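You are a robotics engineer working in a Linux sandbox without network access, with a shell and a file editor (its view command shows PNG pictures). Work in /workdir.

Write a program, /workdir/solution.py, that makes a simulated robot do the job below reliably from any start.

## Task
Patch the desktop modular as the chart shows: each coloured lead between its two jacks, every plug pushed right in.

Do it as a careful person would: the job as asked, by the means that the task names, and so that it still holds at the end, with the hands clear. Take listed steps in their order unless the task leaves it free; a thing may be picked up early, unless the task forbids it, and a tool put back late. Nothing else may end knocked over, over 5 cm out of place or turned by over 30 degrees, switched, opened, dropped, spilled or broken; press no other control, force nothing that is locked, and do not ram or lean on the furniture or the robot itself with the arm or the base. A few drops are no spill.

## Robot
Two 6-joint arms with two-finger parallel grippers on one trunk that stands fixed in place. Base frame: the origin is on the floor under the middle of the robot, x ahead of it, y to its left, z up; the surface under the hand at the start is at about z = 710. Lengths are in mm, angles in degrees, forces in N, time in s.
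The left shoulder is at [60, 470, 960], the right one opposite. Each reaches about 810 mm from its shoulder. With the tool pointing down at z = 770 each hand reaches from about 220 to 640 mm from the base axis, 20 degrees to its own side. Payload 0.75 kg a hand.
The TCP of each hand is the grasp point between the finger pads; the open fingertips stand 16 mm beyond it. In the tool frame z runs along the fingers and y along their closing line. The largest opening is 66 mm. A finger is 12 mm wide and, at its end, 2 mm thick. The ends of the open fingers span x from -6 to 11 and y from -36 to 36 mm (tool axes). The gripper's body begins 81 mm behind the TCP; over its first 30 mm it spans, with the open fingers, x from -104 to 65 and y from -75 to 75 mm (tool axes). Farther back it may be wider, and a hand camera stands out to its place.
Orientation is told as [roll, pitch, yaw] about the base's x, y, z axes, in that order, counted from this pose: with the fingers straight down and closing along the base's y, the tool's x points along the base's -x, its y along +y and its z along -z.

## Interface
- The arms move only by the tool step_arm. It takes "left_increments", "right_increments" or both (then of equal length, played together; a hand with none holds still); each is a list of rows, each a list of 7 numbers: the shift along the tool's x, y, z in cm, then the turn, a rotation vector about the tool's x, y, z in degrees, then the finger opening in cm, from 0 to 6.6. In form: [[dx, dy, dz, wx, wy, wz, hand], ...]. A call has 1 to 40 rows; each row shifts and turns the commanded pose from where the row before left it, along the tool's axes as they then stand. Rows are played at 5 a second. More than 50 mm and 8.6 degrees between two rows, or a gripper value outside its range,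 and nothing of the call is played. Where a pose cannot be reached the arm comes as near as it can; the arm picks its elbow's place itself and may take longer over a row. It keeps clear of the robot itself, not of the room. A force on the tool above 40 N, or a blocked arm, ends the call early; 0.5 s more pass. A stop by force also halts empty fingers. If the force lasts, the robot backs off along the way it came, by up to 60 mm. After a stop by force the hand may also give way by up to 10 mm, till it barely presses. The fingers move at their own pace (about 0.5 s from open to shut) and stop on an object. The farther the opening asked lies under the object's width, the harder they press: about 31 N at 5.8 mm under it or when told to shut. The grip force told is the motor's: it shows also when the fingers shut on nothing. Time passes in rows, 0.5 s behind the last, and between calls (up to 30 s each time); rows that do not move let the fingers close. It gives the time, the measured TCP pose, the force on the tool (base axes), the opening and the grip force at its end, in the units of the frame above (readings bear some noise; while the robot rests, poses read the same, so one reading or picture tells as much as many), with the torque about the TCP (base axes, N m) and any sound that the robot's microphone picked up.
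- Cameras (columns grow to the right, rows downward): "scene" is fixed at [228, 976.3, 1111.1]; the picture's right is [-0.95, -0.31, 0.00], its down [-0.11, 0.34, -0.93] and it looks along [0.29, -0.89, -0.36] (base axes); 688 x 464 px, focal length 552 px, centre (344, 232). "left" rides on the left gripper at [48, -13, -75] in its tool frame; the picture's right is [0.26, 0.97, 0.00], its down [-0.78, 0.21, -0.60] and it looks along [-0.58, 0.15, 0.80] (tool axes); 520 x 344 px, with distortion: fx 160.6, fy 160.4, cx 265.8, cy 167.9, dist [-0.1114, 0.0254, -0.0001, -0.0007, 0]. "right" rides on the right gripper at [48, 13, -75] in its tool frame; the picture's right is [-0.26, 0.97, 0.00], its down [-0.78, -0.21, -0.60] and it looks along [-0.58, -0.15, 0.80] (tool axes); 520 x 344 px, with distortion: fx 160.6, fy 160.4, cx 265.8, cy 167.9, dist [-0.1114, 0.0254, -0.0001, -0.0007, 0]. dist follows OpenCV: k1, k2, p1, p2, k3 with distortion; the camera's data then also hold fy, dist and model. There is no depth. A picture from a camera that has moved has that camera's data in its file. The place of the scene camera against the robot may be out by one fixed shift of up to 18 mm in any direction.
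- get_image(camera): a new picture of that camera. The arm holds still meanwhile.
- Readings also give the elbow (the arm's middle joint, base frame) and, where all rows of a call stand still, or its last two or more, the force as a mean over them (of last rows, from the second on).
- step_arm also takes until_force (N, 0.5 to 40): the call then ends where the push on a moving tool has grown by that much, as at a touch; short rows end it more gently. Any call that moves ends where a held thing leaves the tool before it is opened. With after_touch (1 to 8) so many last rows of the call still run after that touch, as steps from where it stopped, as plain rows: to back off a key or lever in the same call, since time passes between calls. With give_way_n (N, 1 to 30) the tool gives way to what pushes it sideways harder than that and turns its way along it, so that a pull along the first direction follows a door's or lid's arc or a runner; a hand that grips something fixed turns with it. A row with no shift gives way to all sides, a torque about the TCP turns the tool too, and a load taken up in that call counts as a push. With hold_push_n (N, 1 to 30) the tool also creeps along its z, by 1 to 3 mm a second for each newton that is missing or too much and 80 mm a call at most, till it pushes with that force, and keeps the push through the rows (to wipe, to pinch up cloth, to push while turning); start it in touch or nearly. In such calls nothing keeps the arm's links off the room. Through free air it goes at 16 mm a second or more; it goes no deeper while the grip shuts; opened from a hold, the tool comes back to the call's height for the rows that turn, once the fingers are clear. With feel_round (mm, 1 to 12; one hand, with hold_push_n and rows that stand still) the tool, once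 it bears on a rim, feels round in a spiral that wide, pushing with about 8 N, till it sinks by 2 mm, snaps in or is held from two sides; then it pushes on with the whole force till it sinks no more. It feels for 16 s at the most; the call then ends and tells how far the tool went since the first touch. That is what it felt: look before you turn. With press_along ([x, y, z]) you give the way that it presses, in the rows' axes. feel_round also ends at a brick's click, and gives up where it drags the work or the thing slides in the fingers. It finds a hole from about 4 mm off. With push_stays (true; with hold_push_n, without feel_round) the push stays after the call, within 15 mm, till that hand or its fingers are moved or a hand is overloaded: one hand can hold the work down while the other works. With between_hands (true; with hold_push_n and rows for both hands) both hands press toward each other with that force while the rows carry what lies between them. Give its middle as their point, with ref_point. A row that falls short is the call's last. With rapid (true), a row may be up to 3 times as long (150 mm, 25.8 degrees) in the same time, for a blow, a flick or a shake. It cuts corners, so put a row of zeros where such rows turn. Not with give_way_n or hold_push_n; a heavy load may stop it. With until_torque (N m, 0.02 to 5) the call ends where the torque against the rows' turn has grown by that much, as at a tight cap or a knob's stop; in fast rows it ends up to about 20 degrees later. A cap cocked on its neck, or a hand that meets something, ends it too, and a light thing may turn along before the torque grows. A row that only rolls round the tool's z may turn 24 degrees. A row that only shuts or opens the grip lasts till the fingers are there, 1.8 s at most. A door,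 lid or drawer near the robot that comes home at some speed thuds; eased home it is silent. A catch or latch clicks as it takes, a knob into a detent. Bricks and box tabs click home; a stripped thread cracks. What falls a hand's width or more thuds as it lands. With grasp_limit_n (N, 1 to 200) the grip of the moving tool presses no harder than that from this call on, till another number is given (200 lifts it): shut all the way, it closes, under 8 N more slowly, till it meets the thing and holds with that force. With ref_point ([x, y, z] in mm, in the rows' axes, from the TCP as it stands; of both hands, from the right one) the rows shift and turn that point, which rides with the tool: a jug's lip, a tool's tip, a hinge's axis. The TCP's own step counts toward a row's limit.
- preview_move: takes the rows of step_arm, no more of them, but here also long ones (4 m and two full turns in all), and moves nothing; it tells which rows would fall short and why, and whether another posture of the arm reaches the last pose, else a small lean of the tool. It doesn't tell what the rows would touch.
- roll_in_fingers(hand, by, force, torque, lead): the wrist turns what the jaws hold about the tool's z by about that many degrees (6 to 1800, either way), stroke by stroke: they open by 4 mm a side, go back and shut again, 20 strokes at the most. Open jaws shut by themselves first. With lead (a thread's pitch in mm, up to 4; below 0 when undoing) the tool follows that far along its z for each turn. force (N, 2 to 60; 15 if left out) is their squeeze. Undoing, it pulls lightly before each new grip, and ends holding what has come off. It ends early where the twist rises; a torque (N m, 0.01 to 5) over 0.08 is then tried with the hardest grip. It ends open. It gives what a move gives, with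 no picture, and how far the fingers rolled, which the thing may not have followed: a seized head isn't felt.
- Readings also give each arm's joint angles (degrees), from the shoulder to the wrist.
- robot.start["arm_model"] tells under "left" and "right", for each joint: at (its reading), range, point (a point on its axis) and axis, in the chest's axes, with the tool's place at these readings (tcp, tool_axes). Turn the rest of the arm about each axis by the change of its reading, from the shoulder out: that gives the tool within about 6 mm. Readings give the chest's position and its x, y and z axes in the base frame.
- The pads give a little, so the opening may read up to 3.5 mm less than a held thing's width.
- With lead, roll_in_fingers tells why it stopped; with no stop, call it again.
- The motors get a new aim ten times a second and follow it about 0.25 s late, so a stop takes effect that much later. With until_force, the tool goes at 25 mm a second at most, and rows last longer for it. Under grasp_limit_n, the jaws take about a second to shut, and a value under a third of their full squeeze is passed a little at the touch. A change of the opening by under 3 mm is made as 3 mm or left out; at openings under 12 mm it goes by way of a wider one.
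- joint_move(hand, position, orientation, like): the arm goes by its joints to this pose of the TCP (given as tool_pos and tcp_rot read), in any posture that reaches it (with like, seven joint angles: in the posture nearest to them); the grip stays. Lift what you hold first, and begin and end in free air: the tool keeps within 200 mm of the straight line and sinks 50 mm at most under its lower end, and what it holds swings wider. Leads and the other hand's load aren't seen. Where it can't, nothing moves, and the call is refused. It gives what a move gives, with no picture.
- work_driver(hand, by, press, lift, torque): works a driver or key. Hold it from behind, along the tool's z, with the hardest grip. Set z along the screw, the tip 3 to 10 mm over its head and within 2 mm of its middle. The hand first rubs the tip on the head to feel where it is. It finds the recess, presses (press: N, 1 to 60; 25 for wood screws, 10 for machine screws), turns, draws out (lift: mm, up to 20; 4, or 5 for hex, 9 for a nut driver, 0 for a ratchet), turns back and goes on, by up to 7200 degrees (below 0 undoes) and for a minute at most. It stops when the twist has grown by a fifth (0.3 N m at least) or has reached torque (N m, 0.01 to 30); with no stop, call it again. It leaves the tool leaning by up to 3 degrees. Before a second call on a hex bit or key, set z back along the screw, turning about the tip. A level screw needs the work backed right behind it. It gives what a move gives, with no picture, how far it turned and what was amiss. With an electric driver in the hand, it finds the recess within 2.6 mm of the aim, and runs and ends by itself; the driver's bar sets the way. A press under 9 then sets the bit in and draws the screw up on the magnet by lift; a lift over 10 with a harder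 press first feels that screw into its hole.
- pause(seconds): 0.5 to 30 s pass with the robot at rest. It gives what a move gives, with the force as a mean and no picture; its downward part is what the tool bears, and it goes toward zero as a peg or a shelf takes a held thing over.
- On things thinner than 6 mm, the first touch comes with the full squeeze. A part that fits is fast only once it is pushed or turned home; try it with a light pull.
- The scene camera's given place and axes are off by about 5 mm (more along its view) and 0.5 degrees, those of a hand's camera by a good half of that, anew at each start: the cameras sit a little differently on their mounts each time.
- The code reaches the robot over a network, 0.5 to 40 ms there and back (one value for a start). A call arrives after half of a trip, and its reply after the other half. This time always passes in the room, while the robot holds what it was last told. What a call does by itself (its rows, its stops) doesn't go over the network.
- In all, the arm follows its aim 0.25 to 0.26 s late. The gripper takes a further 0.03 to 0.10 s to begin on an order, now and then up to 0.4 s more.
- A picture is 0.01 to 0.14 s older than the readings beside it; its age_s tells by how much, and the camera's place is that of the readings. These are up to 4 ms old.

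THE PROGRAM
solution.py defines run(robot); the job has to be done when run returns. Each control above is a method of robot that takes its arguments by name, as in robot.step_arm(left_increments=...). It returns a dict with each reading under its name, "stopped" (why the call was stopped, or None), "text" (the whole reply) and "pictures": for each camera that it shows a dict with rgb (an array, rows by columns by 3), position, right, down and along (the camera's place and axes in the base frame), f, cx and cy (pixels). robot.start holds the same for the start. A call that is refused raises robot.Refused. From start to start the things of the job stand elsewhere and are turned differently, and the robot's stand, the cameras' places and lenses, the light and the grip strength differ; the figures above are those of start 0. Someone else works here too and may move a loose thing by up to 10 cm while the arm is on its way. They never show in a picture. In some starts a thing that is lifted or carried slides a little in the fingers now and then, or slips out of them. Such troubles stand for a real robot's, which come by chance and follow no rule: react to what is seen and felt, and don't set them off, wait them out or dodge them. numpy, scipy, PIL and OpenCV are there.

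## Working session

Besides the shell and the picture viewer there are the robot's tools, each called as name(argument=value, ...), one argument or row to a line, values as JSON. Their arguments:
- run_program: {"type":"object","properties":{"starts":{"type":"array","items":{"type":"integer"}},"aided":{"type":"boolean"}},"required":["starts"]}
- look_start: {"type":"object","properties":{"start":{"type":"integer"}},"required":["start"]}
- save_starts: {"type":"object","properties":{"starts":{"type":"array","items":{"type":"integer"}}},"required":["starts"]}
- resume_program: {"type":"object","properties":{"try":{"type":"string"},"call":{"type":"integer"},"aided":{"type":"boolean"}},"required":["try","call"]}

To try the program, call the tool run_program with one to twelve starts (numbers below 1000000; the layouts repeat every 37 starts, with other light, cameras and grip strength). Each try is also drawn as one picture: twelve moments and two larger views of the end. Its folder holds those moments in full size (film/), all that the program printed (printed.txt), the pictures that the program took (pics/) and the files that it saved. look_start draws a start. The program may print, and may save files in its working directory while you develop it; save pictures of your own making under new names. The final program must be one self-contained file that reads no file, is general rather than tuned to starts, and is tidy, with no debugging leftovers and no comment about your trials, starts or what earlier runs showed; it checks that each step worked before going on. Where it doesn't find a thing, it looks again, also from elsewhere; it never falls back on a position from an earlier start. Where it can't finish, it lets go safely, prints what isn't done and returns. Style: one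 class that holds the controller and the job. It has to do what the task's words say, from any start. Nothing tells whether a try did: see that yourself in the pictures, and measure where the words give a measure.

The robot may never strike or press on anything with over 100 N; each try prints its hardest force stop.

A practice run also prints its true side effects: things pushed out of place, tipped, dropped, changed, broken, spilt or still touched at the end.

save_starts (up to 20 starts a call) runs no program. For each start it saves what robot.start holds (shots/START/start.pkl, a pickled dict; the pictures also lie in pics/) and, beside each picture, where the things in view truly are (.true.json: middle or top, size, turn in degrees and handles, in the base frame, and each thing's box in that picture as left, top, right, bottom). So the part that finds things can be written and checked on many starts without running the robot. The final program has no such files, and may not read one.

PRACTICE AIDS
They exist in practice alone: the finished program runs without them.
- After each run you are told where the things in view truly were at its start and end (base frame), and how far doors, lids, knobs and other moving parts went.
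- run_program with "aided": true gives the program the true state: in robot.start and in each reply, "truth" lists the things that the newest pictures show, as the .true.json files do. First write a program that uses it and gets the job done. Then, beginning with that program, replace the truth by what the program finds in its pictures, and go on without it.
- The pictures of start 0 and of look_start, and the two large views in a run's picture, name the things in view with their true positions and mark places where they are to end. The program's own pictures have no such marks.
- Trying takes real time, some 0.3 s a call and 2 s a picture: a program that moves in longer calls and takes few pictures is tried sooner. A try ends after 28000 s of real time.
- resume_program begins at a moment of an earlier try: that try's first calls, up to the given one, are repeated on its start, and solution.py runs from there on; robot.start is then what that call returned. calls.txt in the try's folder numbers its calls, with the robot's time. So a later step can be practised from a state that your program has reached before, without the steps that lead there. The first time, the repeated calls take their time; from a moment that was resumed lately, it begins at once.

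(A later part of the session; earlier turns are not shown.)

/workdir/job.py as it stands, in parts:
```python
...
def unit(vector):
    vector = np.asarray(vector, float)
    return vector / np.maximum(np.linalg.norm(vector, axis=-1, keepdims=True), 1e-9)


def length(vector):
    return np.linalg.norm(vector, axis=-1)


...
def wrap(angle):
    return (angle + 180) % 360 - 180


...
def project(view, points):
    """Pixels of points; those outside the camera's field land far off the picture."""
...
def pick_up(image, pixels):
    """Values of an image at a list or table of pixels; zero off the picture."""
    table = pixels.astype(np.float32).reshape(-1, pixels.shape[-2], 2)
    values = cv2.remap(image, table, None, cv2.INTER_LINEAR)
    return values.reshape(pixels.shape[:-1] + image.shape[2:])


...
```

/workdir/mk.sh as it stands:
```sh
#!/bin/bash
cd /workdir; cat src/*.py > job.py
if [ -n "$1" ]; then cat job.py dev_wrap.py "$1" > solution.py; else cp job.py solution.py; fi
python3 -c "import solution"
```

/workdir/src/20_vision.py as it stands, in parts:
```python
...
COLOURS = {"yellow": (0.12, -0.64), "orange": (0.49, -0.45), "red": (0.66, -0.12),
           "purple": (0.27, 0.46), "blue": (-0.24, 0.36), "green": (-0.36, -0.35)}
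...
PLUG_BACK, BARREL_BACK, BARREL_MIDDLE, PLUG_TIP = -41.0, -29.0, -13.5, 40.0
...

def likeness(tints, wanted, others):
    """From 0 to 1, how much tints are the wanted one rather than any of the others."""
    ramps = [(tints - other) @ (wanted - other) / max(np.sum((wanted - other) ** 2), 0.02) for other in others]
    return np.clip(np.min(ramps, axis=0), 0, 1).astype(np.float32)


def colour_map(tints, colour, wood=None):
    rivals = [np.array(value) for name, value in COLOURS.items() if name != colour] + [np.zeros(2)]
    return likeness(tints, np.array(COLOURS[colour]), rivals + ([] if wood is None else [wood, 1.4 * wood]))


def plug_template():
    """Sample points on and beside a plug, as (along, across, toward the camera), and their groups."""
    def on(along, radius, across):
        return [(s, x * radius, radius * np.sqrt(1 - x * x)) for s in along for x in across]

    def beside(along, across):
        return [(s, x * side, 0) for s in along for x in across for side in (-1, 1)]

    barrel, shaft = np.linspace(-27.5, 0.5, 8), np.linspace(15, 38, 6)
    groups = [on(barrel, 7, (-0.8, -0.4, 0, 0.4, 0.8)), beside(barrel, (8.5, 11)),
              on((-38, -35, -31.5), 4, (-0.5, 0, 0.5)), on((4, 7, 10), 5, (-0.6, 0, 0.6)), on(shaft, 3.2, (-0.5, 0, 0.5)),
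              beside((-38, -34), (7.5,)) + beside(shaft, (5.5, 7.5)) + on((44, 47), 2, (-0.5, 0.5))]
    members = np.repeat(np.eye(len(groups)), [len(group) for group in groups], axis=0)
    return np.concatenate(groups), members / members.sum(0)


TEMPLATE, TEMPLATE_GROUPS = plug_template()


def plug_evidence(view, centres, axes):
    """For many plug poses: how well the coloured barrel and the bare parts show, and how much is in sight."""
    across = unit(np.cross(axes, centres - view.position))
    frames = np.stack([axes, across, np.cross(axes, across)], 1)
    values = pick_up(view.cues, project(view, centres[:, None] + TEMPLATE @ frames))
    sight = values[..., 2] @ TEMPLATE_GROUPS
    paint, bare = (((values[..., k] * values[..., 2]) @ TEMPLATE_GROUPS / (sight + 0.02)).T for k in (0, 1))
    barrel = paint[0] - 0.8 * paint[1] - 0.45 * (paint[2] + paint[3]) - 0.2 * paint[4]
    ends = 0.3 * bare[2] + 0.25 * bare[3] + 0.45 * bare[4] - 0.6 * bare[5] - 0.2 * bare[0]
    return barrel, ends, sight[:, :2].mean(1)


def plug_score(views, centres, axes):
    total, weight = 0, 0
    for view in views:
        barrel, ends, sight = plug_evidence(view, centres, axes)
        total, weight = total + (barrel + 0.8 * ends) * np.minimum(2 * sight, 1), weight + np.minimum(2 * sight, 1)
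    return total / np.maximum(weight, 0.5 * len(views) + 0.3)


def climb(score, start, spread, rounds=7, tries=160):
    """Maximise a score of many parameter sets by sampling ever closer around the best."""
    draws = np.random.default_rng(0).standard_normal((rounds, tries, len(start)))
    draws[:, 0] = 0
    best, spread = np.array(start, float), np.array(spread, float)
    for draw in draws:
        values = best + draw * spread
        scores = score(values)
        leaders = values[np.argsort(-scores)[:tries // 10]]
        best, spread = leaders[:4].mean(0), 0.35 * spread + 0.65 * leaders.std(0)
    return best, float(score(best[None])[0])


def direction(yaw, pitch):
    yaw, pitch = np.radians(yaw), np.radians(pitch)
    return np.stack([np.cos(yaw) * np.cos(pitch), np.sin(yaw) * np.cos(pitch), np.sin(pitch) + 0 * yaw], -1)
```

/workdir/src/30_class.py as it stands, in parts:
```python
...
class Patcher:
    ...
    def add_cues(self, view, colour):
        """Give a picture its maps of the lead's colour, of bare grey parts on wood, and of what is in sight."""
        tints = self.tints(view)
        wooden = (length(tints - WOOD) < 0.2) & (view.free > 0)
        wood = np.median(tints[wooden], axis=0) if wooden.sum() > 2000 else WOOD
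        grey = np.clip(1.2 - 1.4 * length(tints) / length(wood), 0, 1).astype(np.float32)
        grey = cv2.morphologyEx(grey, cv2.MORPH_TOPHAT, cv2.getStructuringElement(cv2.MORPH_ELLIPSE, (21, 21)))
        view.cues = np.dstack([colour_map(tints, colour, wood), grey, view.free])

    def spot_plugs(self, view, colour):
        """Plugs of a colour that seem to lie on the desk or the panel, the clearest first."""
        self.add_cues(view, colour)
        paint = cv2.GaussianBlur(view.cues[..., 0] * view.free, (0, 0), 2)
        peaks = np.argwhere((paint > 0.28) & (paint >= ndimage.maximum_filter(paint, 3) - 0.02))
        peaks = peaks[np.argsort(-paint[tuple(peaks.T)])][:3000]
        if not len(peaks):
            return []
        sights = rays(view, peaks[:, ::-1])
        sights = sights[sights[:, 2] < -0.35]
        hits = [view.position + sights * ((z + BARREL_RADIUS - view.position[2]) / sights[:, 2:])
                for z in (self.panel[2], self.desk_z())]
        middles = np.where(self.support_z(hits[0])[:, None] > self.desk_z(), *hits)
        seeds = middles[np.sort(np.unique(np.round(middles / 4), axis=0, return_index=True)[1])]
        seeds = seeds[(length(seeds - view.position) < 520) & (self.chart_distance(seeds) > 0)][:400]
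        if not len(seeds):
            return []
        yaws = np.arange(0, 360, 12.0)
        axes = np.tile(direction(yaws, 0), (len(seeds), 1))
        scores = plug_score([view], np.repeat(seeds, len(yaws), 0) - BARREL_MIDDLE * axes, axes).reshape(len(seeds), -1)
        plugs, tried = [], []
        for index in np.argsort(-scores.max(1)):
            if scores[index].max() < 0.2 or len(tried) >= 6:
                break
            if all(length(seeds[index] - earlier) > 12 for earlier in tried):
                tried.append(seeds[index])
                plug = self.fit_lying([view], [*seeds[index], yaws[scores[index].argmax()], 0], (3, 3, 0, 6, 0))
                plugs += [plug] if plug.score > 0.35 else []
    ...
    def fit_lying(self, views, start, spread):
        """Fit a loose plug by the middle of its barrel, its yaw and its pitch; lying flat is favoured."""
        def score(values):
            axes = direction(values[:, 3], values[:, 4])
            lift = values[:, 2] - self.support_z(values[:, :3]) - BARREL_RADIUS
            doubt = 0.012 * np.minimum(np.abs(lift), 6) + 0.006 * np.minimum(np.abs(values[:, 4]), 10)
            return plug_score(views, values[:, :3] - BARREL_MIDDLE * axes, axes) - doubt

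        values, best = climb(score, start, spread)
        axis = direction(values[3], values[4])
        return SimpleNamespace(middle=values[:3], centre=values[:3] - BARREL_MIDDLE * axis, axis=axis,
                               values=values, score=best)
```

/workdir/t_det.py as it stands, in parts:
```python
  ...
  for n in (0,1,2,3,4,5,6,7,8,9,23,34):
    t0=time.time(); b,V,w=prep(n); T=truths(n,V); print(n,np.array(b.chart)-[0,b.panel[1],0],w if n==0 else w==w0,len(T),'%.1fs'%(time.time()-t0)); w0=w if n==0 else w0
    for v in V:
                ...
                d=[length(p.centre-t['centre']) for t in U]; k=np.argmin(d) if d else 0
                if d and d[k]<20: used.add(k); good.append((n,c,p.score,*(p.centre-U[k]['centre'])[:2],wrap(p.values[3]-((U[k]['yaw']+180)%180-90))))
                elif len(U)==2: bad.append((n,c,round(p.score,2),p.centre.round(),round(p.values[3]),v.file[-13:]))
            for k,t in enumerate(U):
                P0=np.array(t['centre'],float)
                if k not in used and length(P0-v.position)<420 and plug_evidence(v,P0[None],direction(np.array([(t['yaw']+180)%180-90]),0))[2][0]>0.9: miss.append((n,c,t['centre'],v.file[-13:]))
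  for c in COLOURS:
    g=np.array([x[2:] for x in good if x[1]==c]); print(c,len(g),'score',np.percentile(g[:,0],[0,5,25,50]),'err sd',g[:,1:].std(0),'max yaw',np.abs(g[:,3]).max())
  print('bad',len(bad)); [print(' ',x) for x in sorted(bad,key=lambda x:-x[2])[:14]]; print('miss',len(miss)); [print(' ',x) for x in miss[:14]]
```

View /workdir/v/a.png

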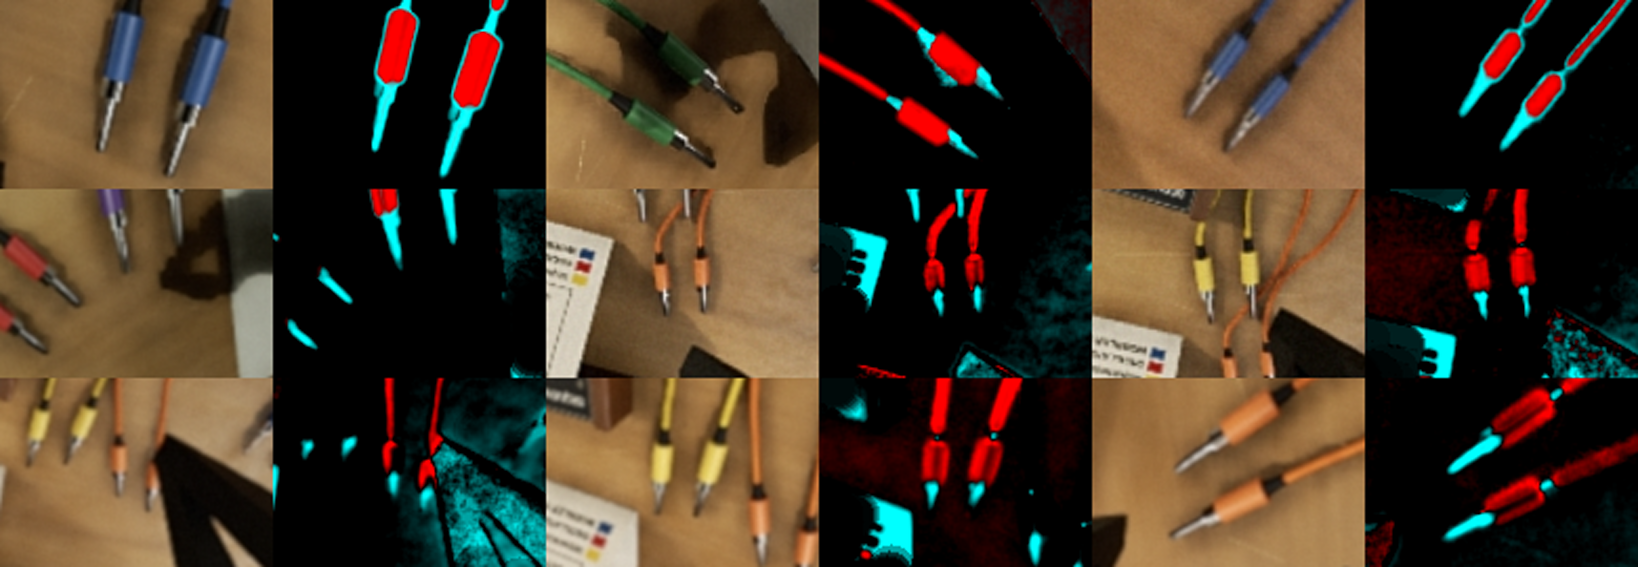

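```bash
cd /workdir && python3 - <<'E'
s=open('src/20_vision.py').read()
a=s.index("def likeness("); e=s.index("def climb(")
s=s[:a]+'''def colour_map(tints, colour, wood=None):
    """From 0 to 1, how much tints are a lead's colour rather than another's, grey or wood."""
    wanted = np.array(COLOURS[colour])
    rivals = [np.array(value) for name, value in COLOURS.items() if name != colour] + [np.zeros(2)]
    ramps = [1.2 * ((tints - rival) @ (wanted - rival)) / np.sum((wanted - rival) ** 2) for rival in rivals]
    for rival in () if wood is None else (wood, 1.4 * wood):
        gap = max(length(wanted - rival), 0.15)
        ramps.append(((tints - rival) @ unit(wanted - rival) - 0.015) / (gap * np.clip(2 * gap, 0.55, 0.85)))
    return np.clip(np.min(ramps, axis=0), 0, 1).astype(np.float32)


def plug_template():
    """Sample points on and beside a plug, as (along, across, toward the camera), and their groups."""
    def on(along, radius, across):
        return [(s, x * radius, radius * np.sqrt(1 - x * x)) for s in along for x in across]

    def beside(along, across):
        return [(s, x * side, 0) for s in along for x in across for side in (-1, 1)]

    barrel, shaft = np.linspace(-27.5, 0.5, 8), np.linspace(15, 38, 6)
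    groups = {"barrel": on(barrel, 7, (-0.8, -0.4, 0, 0.4, 0.8)), "by barrel": beside(barrel, (8.5, 11)),
              "relief": on((-39, -36, -33, -31), 4, (-0.5, 0, 0.5)), "by relief": beside((-39, -36), (6.5, 9)),
              "cable": on((-44, -48, -52), 2.5, (-0.4, 0.4)), "collar": on((4, 7, 10), 5, (-0.6, 0, 0.6)),
              "shaft": on(shaft, 3.2, (-0.5, 0, 0.5)), "by shaft": beside(shaft, (5.5, 7.5)) + on((43, 46), 2, (-0.5, 0.5))}
    members = np.repeat(np.eye(len(groups)), [len(group) for group in groups.values()], axis=0)
    return list(groups), np.concatenate(list(groups.values())), members / members.sum(0)


PARTS, TEMPLATE, PART_MEANS = plug_template()


def sample_plug(view, centres, axes):
    """For many plug poses: by part, how much of it is in sight and the mean of each of the picture's cues."""
    across = unit(np.cross(axes, centres - view.position))
    frames = np.stack([axes, across, np.cross(axes, across)], 1)
    values = pick_up(view.cues, project(view, centres[:, None] + TEMPLATE @ frames))
    sight = values[..., 0] @ PART_MEANS
    means = [(values[..., k] * values[..., 0]) @ PART_MEANS / (sight + 1e-3) for k in range(1, values.shape[-1])]
    return [dict(zip(PARTS, table.T)) for table in [sight] + means]


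def loose_plug_evidence(view, centres, axes):
    """How well a picture shows a painted barrel, a dark relief and a bare shaft, and how much of them it sees."""
    sight, paint, grey, light = sample_plug(view, centres, axes)

    def seen(*parts):
        return np.minimum(2.5 * np.min([sight[part] for part in parts], axis=0), 1)

    barrel = paint["barrel"] - 0.8 * paint["by barrel"] - 0.4 * paint["collar"] - 0.3 * paint["shaft"]
    darker = 0.6 * light["barrel"] + 0.4 * np.minimum(light["by relief"], light["barrel"] + 0.4) - light["relief"]
    relief = np.tanh(darker / 0.6) + 0.5 * paint["cable"] - 0.3 * paint["relief"]
    metal = (0.35 * grey["collar"] + 0.65 * grey["shaft"] - grey["by shaft"]
             + 0.5 * grey["by shaft"] * np.tanh((light["shaft"] - light["by shaft"]) / 0.4))
    return (barrel * seen("barrel", "by barrel"), relief * seen("barrel", "relief", "by relief"),
            metal * seen("collar", "shaft", "by shaft"), seen("barrel", "by barrel"))


def loose_plug_score(views, centres, axes):
    barrel, relief, metal, seen = np.sum([loose_plug_evidence(view, centres, axes) for view in views], axis=0)
    return (barrel + 0.4 * relief + 0.5 * metal) / np.maximum(seen, 0.5 * len(views) + 0.5)


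'''+s[e:]
open('src/20_vision.py','w').write(s)
s=open('src/30_class.py').read()
s=s.replace('''        grey = np.clip(1.2 - 1.4 * length(tints) / length(wood), 0, 1).astype(np.float32)
        grey = cv2.morphologyEx(grey, cv2.MORPH_TOPHAT, cv2.getStructuringElement(cv2.MORPH_ELLIPSE, (21, 21)))
        view.cues = np.dstack([colour_map(tints, colour, wood), grey, view.free])
''','''        grey = np.clip(1.2 - 1.2 * length(tints) / length(wood), 0, 1)
        light = np.log(view.rgb.max(-1) + 15)
        view.cues = np.dstack([view.free, colour_map(tints, colour, wood), grey, light]).astype(np.float32)
''').replace("Give a picture its maps of the lead's colour, of bare grey parts on wood, and of what is in sight.","Give a picture its maps of what is in sight, of a lead's colour, of greyness and of light.")
s=s.replace("view.cues[..., 0] * view.free","view.cues[..., 1] * view.free").replace("plug_score(","loose_plug_score(")
s=s.replace('''        return SimpleNamespace(middle=values[:3], centre=values[:3] - BARREL_MIDDLE * axis, axis=axis,
                               values=values, score=best)''','''        centre = values[:3] - BARREL_MIDDLE * axis
        parts = np.mean([loose_plug_evidence(view, centre[None], axis[None]) for view in views], axis=0)[:, 0]
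        return SimpleNamespace(middle=values[:3], centre=centre, axis=axis, values=values, score=best, parts=parts)''')
open('src/30_class.py','w').write(s)
s=open('t_det.py').read()
s=s.replace("plug_evidence(v,P0[None],direction(np.array([(t['yaw']+180)%180-90]),0))[2][0]>0.9","min(x[0] for x in sample_plug(v,P0[None],direction(np.array([(t['yaw']+180)%180-90]),0))[0].values())>0.95")
s=s.replace("if d and d[k]<20: used.add(k); good.append((n,c,p.score,","if d and d[k]<20 and p.axis[0]>0: used.add(k); good.append((n,c,p.score,").replace("wrap(p.values[3]-((U[k]['yaw']+180)%180-90))))","wrap(p.values[3]-((U[k]['yaw']+180)%180-90)),*p.parts[:3]))")
s=s.replace("g[:,1:].std(0),","g[:,1:4].std(0),'parts',np.percentile(g[:,4:],5,axis=0),np.median(g[:,4:],0),").replace("round(p.values[3]),v.file","round(p.values[3]),p.parts,v.file").replace("print(n,np.array(b.chart)-[0,b.panel[1],0],w if n==0 else w==w0,len(T),'%.1fs'%(time.time()-t0)); w0=w if n==0 else w0","").replace("6,7,8,9","6,7,9")
open('t_det.py','w').write(s)
E
./mk.sh dev_survey.py; time python3 t_det.py
```

```text
yellow 109 score [0.46 0.98 1.16 1.36] err sd [ 4.18  4.63 11.92] parts [0.38 0.74 0.  ] [0.52 1.31 0.7 ] max yaw 77.96499354658971
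orange 30 score [0.8  0.88 1.32 1.46] err sd [ 5.37  5.78 16.8 ] parts [0.49 0.   0.  ] [0.67 1.34 0.7 ] max yaw 92.11780551978006
red 19 score [1.1  1.13 1.25 1.33] err sd [2.46 1.46 1.42] parts [0.64 0.69 0.  ] [0.74 1.1  0.43] max yaw 4.124534832070822
purple 91 score [0.64 1.24 1.41 1.55] err sd [2.63 4.71 7.93] parts [0.72 0.84 0.  ] [0.81 1.27 0.5 ] max yaw 75.88627367616212
blue 118 score [1.09 1.22 1.41 1.56] err sd [5.56 4.07 1.53] parts [0.67 0.72 0.  ] [0.79 1.27 0.58] max yaw 6.269797604363703
green 96 score [0.95 1.05 1.2  1.41] err sd [2.46 4.02 1.69] parts [0.6  0.47 0.  ] [0.73 1.18 0.52] max yaw 9.568618836226506
bad 1049
  (4, 'yellow', 1.3, array([534., 122., 712.]), 178, array([0.79, 1.27, 0.  , 1.  ]), '/063_left.png')
  (7, 'yellow', 1.28, array([472., 313., 717.]), 166, array([0.76, 1.29, 0.  , 1.  ]), '/049_left.png')
  (34, 'yellow', 1.28, array([476., 287., 716.]), 182, array([0.79, 1.23, 0.  , 1.  ]), '/050_left.png')
  (3, 'yellow', 1.26, array([491., 272., 718.]), 177, array([0.73, 1.33, 0.  , 1.  ]), '/051_left.png')
  (4, 'yellow', 1.26, array([531., 160., 712.]), 181, array([0.74, 1.29, 0.  , 1.  ]), '/063_left.png')
  (7, 'yellow', 1.21, array([478., 354., 717.]), 161, array([0.68, 1.32, 0.  , 1.  ]), '/049_left.png')
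  (6, 'yellow', 1.2, array([442., 240., 716.]), 178, array([0.68, 1.31, 0.  , 1.  ]), '/056_left.png')
  (23, 'orange', 1.15, array([556., 340., 716.]), 154, array([0.34, 1.32, 0.55, 1.  ]), '/079_left.png')
  (34, 'yellow', 1.15, array([479., 250., 716.]), 181, array([0.63, 1.28, 0.  , 1.  ]), '/075_left.png')
  (23, 'purple', 1.14, array([ 406., -264.,  750.]), 252, array([0.76, 0.96, 0.  , 1.  ]), '138_right.png')
  (0, 'yellow', 1.13, array([521., 275., 716.]), 213, array([0.63, 1.26, 0.  , 1.  ]), '/073_left.png')
  (6, 'yellow', 1.13, array([442., 238., 716.]), 183, array([0.6 , 1.35, 0.  , 1.  ]), '/068_left.png')
  (34, 'yellow', 1.11, array([477., 291., 716.]), 178, array([0.58, 1.33, 0.  , 1.  ]), '/075_left.png')
  (5, 'blue', 1.09, array([517., 409., 717.]), 123, array([0.77, 0.82, 0.  , 1.  ]), '/091_left.png')
miss 56
  (0, 'orange', [674.0, 366.0, 717.0], '/047_left.png')
  (0, 'orange', [692.0, 330.0, 717.0], '/047_left.png')
  (0, 'orange', [674.0, 366.0, 717.0], '/052_left.png')
  (0, 'orange', [692.0, 330.0, 717.0], '/052_left.png')
  (0, 'orange', [692.0, 330.0, 717.0], '/058_left.png')
  (0, 'orange', [674.0, 366.0, 717.0], '/078_left.png')
  (0, 'orange', [692.0, 330.0, 717.0], '/078_left.png')
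  (1, 'orange', [656.0, 364.0, 717.0], '/051_left.png')
  (1, 'orange', [646.0, 323.0, 717.0], '/051_left.png')
  (1, 'orange', [646.0, 323.0, 717.0], '/062_left.png')
  (1, 'orange', [656.0, 364.0, 717.0], '/076_left.png')
  (1, 'orange', [646.0, 323.0, 717.0], '/076_left.png')
  (1, 'orange', [656.0, 364.0, 717.0], '/081_left.png')
  (1, 'orange', [646.0, 323.0, 717.0], '/081_left.png')
real	0m54.001s
user	1m26.188s
sys	0m2.281s
```

```bash
cd /workdir && ls && cat mk.sh && cat src/10_head.py
```

```text
base.py
cal_006_start10.pkl
cal_006_start47.pkl
cam.py
common.py
dev10.py
dev_many.py
dev_survey.py
dev_wrap.py
dl.py
exp1.py
exp2.py
exp3.py
exp4.py
exp5.py
exp6.py
job.py
kin.py
kin_.py
mk.sh
montage.py
pics
rings.py
runs
shots
solution.py
src
start0
t_cal.py
t_cal2.py
t_cal3.py
t_chart.py
t_col.py
t_cue.py
t_det.py
t_many.py
t_model.py
t_pnp.py
t_recal.py
t_reg.py
t_reg2.py
t_stiff.py
v
#!/bin/bash
cd /workdir; cat src/*.py > job.py
if [ -n "$1" ]; then cat job.py dev_wrap.py "$1" > solution.py; else cp job.py solution.py; fi
python3 -c "import solution"
"""Patch a desktop modular as its chart shows, with two arms and their hand cameras.

Lengths are in mm, angles in degrees, forces in N, all in the robot's base frame.
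A pose is a pair (position, matrix whose columns are the axes).
A jack is a pair (column from the left, row from the back).
"""
import itertools
import warnings
from types import SimpleNamespace

import cv2
import numpy as np
from scipy import ndimage
from scipy.optimize import least_squares
from scipy.spatial.transform import Rotation

HANDS = ("left", "right")
SIDE = {"left": 1, "right": -1}
OTHER = {"left": "right", "right": "left"}
UP = np.array([0.0, 0.0, 1.0])

# The arms. The left one is the mirror image of the right one.
SHOULDER = np.array([60.0, -470.0, 960.0])
UPPER_ARM = np.array([59.55, 0.0, 300.0])
FOREARM, HAND_LENGTH = 300.0, 199.7
JOINT_RANGE = np.array([[-175, 175], [-104, 70], [2, 178], [-175, 175], [-105, 126], [-175, 175]], float)
MIRROR = np.diag([1.0, -1.0, 1.0])
FLANGE = np.array([[0.0, 0.0, 1.0], [0.0, 1.0, 0.0], [-1.0, 0.0, 0.0]])
TOOL_DOWN = np.diag([-1.0, 1.0, -1.0])
WIDE_OPEN = 66.0
# Likely size of an arm's errors: six joint offsets, then the shift and the turn of its camera.
ERROR_SIZE = np.array([1.2, 1.0, 1.0, 2.5, 2.0, 2.5, 3, 3, 4, 0.3, 0.3, 0.3])

# The modular, in its own frame: the origin lies on the panel amid the jacks.
JACKS = [(column, row) for column in range(6) for row in range(3)]
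JACK_PLACES = np.array([[(1 - row) * 42.0, (2.5 - column) * 62.0, 0.0] for column, row in JACKS])
KNOB_PLACES = np.array([[90.0, (2.5 - column) * 62.0, 0.0] for column in range(6)])
CASE_LOW, CASE_HIGH = np.array([-72.0, -202.0, -60.0]), np.array([127.0, 202.0, 3.0])
CASE_HEIGHT = 34.0
DESK_Z = 710.0


def turn(vector):
    """Matrix of a rotation vector."""
    return cv2.Rodrigues(np.radians(np.asarray(vector, float)))[0]


def turn_vector(matrix):
    return Rotation.from_matrix(matrix).as_rotvec(degrees=True)


def about_x(angle):
    return turn([angle, 0, 0])


def about_y(angle):
    return turn([0, angle, 0])


def about_z(angle):
    return turn([0, 0, angle])


def unit(vector):
    vector = np.asarray(vector, float)
    return vector / np.maximum(np.linalg.norm(vector, axis=-1, keepdims=True), 1e-9)


def length(vector):
    return np.linalg.norm(vector, axis=-1)


def heading(vector):
    return np.degrees(np.arctan2(vector[1], vector[0]))


def wrap(angle):
    return (angle + 180) % 360 - 180


def swing(start, end):
    """The smallest rotation that takes one direction to another."""
    axis = np.cross(unit(start), unit(end))
    return turn(unit(axis) * np.degrees(np.arctan2(length(axis), unit(start) @ unit(end))))


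def arm_frames(hand, joints):
    """Elbow, wrist, TCP and tool axes at six joint angles."""
    axes = about_z(joints[0]) @ about_y(joints[1])
    elbow = SHOULDER + axes @ UPPER_ARM
    axes = axes @ about_y(joints[2] - 90)
    wrist = elbow + FOREARM * axes[:, 0]
    axes = axes @ about_x(joints[3]) @ about_y(joints[4]) @ about_x(joints[5]) @ FLANGE
    tcp = wrist + HAND_LENGTH * axes[:, 2]
    if hand == "left":
        return MIRROR @ elbow, MIRROR @ wrist, MIRROR @ tcp, MIRROR @ axes @ MIRROR
    return elbow, wrist, tcp, axes


def forward(hand, joints):
    return arm_frames(hand, joints)[2:]


def inverse(hand, position, axes, spare_reach=6.0, spare_angle=5.0):
    """The postures that reach a pose, with something to spare."""
    if hand == "left":
        position, axes = MIRROR @ position, MIRROR @ axes @ MIRROR
    wrist = position - HAND_LENGTH * axes[:, 2] - SHOULDER
    span, upper = length(wrist), length(UPPER_ARM)
    if not 120 < span < upper + FOREARM - spare_reach:
        return []
    rise = np.degrees(np.arcsin(wrist[2] / span))
    at_shoulder = np.degrees(np.arccos((upper ** 2 + span ** 2 - FOREARM ** 2) / (2 * upper * span)))
    at_wrist = np.degrees(np.arccos((FOREARM ** 2 + span ** 2 - upper ** 2) / (2 * FOREARM * span)))
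    waist = heading(wrist)
    shoulder = 90 - rise - at_shoulder - np.degrees(np.arctan2(UPPER_ARM[0], UPPER_ARM[2]))
    elbow = 90 - rise + at_wrist - shoulder
    rest = (about_z(waist) @ about_y(shoulder + elbow - 90)).T @ axes @ FLANGE.T
    bend = np.degrees(np.arccos(np.clip(rest[0, 0], -1, 1)))
    first = np.degrees(np.arctan2(rest[1, 0], -rest[2, 0]))
    last = np.degrees(np.arctan2(rest[0, 1], rest[0, 2]))
    postures = [np.array([waist, shoulder, elbow, first, bend, last]),
                np.array([waist, shoulder, elbow, wrap(first + 180), -bend, wrap(last + 180)])]
    return [q for q in postures
            if np.all(q > JOINT_RANGE[:, 0] + spare_angle) and np.all(q < JOINT_RANGE[:, 1] - spare_angle)]


def finger_section(opening, z):
    """Corners of the cut through one finger at a depth z along the tool."""
    back = np.clip((16 - z) / 64, 0, 1)
    xs = (-6 - 16 * back, 7 + 21 * back)
    ys = (opening / 2, opening / 2 + 2.5 + 22 * back)
    return np.array([[x, y, z] for x in xs for y in ys])


def block(xs, ys, zs):
    return np.array(list(itertools.product(xs, ys, zs)), float)


def finger_points(opening):
    one = np.concatenate([finger_section(opening, z) for z in range(16, -70, -7)])
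    return np.concatenate([one, one @ MIRROR])


BODY_POINTS = np.concatenate([
    block((-28, 0, 27), np.arange(-50, 51, 10), (-68, -79, -90)),
    block((-17, 0, 17), (-75, -63, 63, 75), (-68, -79, -90)),
    block((-100, -88, -74, -60), (-21, -7, 7, 21), (-96,)),
    block((-104, -82, -60), (-21, -7, 7, 21), (-108, -120, -132)),
    block((45, 55, 65), (-24, -12, 0, 12, 24), (-74, -85, -95)),
    block((-35, 0, 35), (-35, 0, 35), (-115, -140, -170, -200, -225))])


def box_distance(points, low, high):
    """Signed distance of points from a box."""
    out = np.maximum(low - points, points - high)
    return length(np.maximum(out, 0)) + np.minimum(out.max(-1), 0)


def post_distance(points, feet, radius, height):
    """Signed distance of points from the nearest of some upright posts."""
    offset = points[:, None] - feet
    out = np.stack([length(offset[..., :2]) - radius, offset[..., 2] - height], -1)
    return (length(np.maximum(out, 0)) + np.minimum(out.max(-1), 0)).min(1)


def camera_place(hand):
    return np.array([48.0, -13.0 * SIDE[hand], -74.5])


def project(view, points):
    """Pixels of points; those outside the camera's field land far off the picture."""
    local = (np.asarray(points, float) - view.position) @ view.axes
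    depth = np.maximum(local[..., 2], 1e-3)
    x, y = np.clip(local[..., 0] / depth, -4, 4), np.clip(local[..., 1] / depth, -4, 4)
    r2 = x * x + y * y
    k1, k2, p1, p2, k3 = view.distortion
    radial = 1 + r2 * (k1 + r2 * (k2 + r2 * k3))
    u = x * radial + 2 * p1 * x * y + p2 * (r2 + 2 * x * x)
    v = y * radial + 2 * p2 * x * y + p1 * (r2 + 2 * y * y)
    return np.stack([u, v], -1) * view.focal + view.centre


def rays(view, pixels):
    matrix = np.array([[view.focal[0], 0, view.centre[0]], [0, view.focal[1], view.centre[1]], [0, 0, 1]])
    flat = cv2.undistortPointsIter(np.asarray(pixels, float).reshape(-1, 1, 2), matrix, view.distortion,
                                   None, None, (3, 40, 1e-6)).reshape(-1, 2)
    return unit(np.column_stack([flat, np.ones(len(flat))]) @ view.axes.T)


def pick_up(image, pixels):
    """Values of an image at a list or table of pixels; zero off the picture."""
    table = pixels.astype(np.float32).reshape(-1, pixels.shape[-2], 2)
    values = cv2.remap(image, table, None, cv2.INTER_LINEAR)
    return values.reshape(pixels.shape[:-1] + image.shape[2:])


def level_grid(low, high, z, pitch=1.0):
    x, y = np.meshgrid(np.arange(low[0], high[0], pitch), np.arange(low[1], high[1], pitch), indexing="ij")
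    return np.stack([x, y, np.full_like(x, z)], -1)


def shifted(image, down, right):
    return cv2.warpAffine(image, np.float32([[1, 0, -right], [0, 1, -down]]), image.shape[1::-1],
                          borderMode=cv2.BORDER_REPLICATE)


def find_rings(view, low, high, z):
    """Places of the bright jack rings that a picture shows in a level rectangle."""
    grid = level_grid(low, high, z)
    pixels = project(view, grid)
    bright = cv2.GaussianBlur(np.log(pick_up(view.rgb, pixels).mean(-1) + 25), (0, 0), 0.8)
    contrast = np.sort([shifted(bright, 5.5 * c, 5.5 * s) - shifted(bright, 10.5 * c, 10.5 * s)
                        for c, s in ((np.cos(a), np.sin(a)) for a in np.arange(12) * np.pi / 6)], axis=0)
    mean = contrast.mean(0)
    free = ndimage.minimum_filter(pick_up(view.free, pixels), 21, mode="constant") > 0.99
    peaks = free & (mean == ndimage.maximum_filter(mean, 9)) & (contrast[:4].mean(0) > 0.22)
    places = []
    for i, j in zip(*np.nonzero(peaks)):
        offset = [0.5 * (a - c) / min(a - 2 * b + c, -1e-6) for a, b, c in (mean[i - 1:i + 2, j], mean[i, j - 1:j + 2])]
        places.append(grid[i, j] + [*offset, 0])
    return np.array(places).reshape(-1, 3)


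def match_grid(expected, seen, reach):
    """Pair expected points with seen ones, allowing for a shift within reach and a little skew.

    Gives the indices into both lists and the shift of the middle.
    """
    middle = expected.mean(0)
    basis = np.column_stack([(expected - middle) / 100, np.ones(len(expected))])
    offsets = seen[None] - expected[:, None]
    best, result = 0, ([], [], np.zeros(2))
    for anchor, index in zip(*np.nonzero(length(offsets) <= reach)):
        field = np.tile(offsets[anchor, index], (len(expected), 1))
        for radius, limit in ((80, 13), (140, 11), (400, 9), (400, 6)) if reach > 10 else ((400, 3),):
            misses = length(offsets - field[:, None])
            near = (misses.min(1) < limit) & (length(expected - expected[anchor]) < radius)
            wanted = offsets[near, misses.argmin(1)[near]]
            normal = basis[near].T @ basis[near] + np.diag([0.05, 0.05, 1e-6])
            warp = np.linalg.solve(normal, basis[near].T @ wanted)
            field = basis @ warp
        score = near.sum() - length(warp[2]) / reach - np.sum(warp[:2] ** 2) / 400
        if score > best:
            best, result = score, (np.nonzero(near)[0], misses.argmin(1)[near], warp[2])
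    return result
```

```bash
cd /workdir && cat src/20_vision.py
```

```text
# The chart leans back on its stand and draws the panel at full size. In its own frame
# x runs up the sheet from the desk, y to the left and z out of the sheet.
CHART_LEAN = 30.0
CHART_DOTS = np.concatenate([JACK_PLACES, KNOB_PLACES * [0.955, 1, 1]]) * 0.99 + [140, 0, 0]
CHART_LOW, CHART_HIGH = np.array([0.0, -211.0, -200.0]), np.array([304.0, 211.0, 0.0])

# Colours as (log red - log green, log blue - log green) against white.
COLOURS = {"yellow": (0.12, -0.64), "orange": (0.49, -0.45), "red": (0.66, -0.12),
           "purple": (0.27, 0.46), "blue": (-0.24, 0.36), "green": (-0.36, -0.35)}
WOOD = np.array([0.26, -0.38])

# A plug, along its axis from its middle toward its tip.
PLUG_BACK, BARREL_BACK, BARREL_MIDDLE, PLUG_TIP = -41.0, -29.0, -13.5, 40.0
BARREL_RADIUS = 7.0


def tint(rgb):
    logs = np.log(rgb + 10)
    return np.stack([logs[..., 0] - logs[..., 1], logs[..., 2] - logs[..., 1]], -1)


def colour_map(tints, colour, wood=None):
    """From 0 to 1, how much tints are a lead's colour rather than another's, grey or wood."""
    wanted = np.array(COLOURS[colour])
    rivals = [np.array(value) for name, value in COLOURS.items() if name != colour] + [np.zeros(2)]
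    ramps = [1.2 * ((tints - rival) @ (wanted - rival)) / np.sum((wanted - rival) ** 2) for rival in rivals]
    for rival in () if wood is None else (wood, 1.4 * wood):
        gap = max(length(wanted - rival), 0.15)
        ramps.append(((tints - rival) @ unit(wanted - rival) - 0.015) / (gap * np.clip(2 * gap, 0.55, 0.85)))
    return np.clip(np.min(ramps, axis=0), 0, 1).astype(np.float32)


def plug_template():
    """Sample points on and beside a plug, as (along, across, toward the camera), and their groups."""
    def on(along, radius, across):
        return [(s, x * radius, radius * np.sqrt(1 - x * x)) for s in along for x in across]

    def beside(along, across):
        return [(s, x * side, 0) for s in along for x in across for side in (-1, 1)]

    barrel, shaft = np.linspace(-27.5, 0.5, 8), np.linspace(15, 38, 6)
    groups = {"barrel": on(barrel, 7, (-0.8, -0.4, 0, 0.4, 0.8)), "by barrel": beside(barrel, (8.5, 11)),
              "relief": on((-39, -36, -33, -31), 4, (-0.5, 0, 0.5)), "by relief": beside((-39, -36), (6.5, 9)),
              "cable": on((-44, -48, -52), 2.5, (-0.4, 0.4)), "collar": on((4, 7, 10), 5, (-0.6, 0, 0.6)),
              "shaft": on(shaft, 3.2, (-0.5, 0, 0.5)), "by shaft": beside(shaft, (5.5, 7.5)) + on((43, 46), 2, (-0.5, 0.5))}
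    members = np.repeat(np.eye(len(groups)), [len(group) for group in groups.values()], axis=0)
    return list(groups), np.concatenate(list(groups.values())), members / members.sum(0)


PARTS, TEMPLATE, PART_MEANS = plug_template()


def sample_plug(view, centres, axes):
    """For many plug poses: by part, how much of it is in sight and the mean of each of the picture's cues."""
    across = unit(np.cross(axes, centres - view.position))
    frames = np.stack([axes, across, np.cross(axes, across)], 1)
    values = pick_up(view.cues, project(view, centres[:, None] + TEMPLATE @ frames))
    sight = values[..., 0] @ PART_MEANS
    means = [(values[..., k] * values[..., 0]) @ PART_MEANS / (sight + 1e-3) for k in range(1, values.shape[-1])]
    return [dict(zip(PARTS, table.T)) for table in [sight] + means]


def loose_plug_evidence(view, centres, axes):
    """How well a picture shows a painted barrel, a dark relief and a bare shaft, and how much of them it sees."""
    sight, paint, grey, light = sample_plug(view, centres, axes)

    def seen(*parts):
        return np.minimum(2.5 * np.min([sight[part] for part in parts], axis=0), 1)

    barrel = paint["barrel"] - 0.8 * paint["by barrel"] - 0.4 * paint["collar"] - 0.3 * paint["shaft"]
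    darker = 0.6 * light["barrel"] + 0.4 * np.minimum(light["by relief"], light["barrel"] + 0.4) - light["relief"]
    relief = np.tanh(darker / 0.6) + 0.5 * paint["cable"] - 0.3 * paint["relief"]
    metal = (0.35 * grey["collar"] + 0.65 * grey["shaft"] - grey["by shaft"]
             + 0.5 * grey["by shaft"] * np.tanh((light["shaft"] - light["by shaft"]) / 0.4))
    return (barrel * seen("barrel", "by barrel"), relief * seen("barrel", "relief", "by relief"),
            metal * seen("collar", "shaft", "by shaft"), seen("barrel", "by barrel"))


def loose_plug_score(views, centres, axes):
    barrel, relief, metal, seen = np.sum([loose_plug_evidence(view, centres, axes) for view in views], axis=0)
    return (barrel + 0.4 * relief + 0.5 * metal) / np.maximum(seen, 0.5 * len(views) + 0.5)


def climb(score, start, spread, rounds=7, tries=160):
    """Maximise a score of many parameter sets by sampling ever closer around the best."""
    draws = np.random.default_rng(0).standard_normal((rounds, tries, len(start)))
    draws[:, 0] = 0
    best, spread = np.array(start, float), np.array(spread, float)
    for draw in draws:
        values = best + draw * spread
        scores = score(values)
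        leaders = values[np.argsort(-scores)[:tries // 10]]
        best, spread = leaders[:4].mean(0), 0.35 * spread + 0.65 * leaders.std(0)
    return best, float(score(best[None])[0])


def direction(yaw, pitch):
    yaw, pitch = np.radians(yaw), np.radians(pitch)
    return np.stack([np.cos(yaw) * np.cos(pitch), np.sin(yaw) * np.cos(pitch), np.sin(pitch) + 0 * yaw], -1)
```

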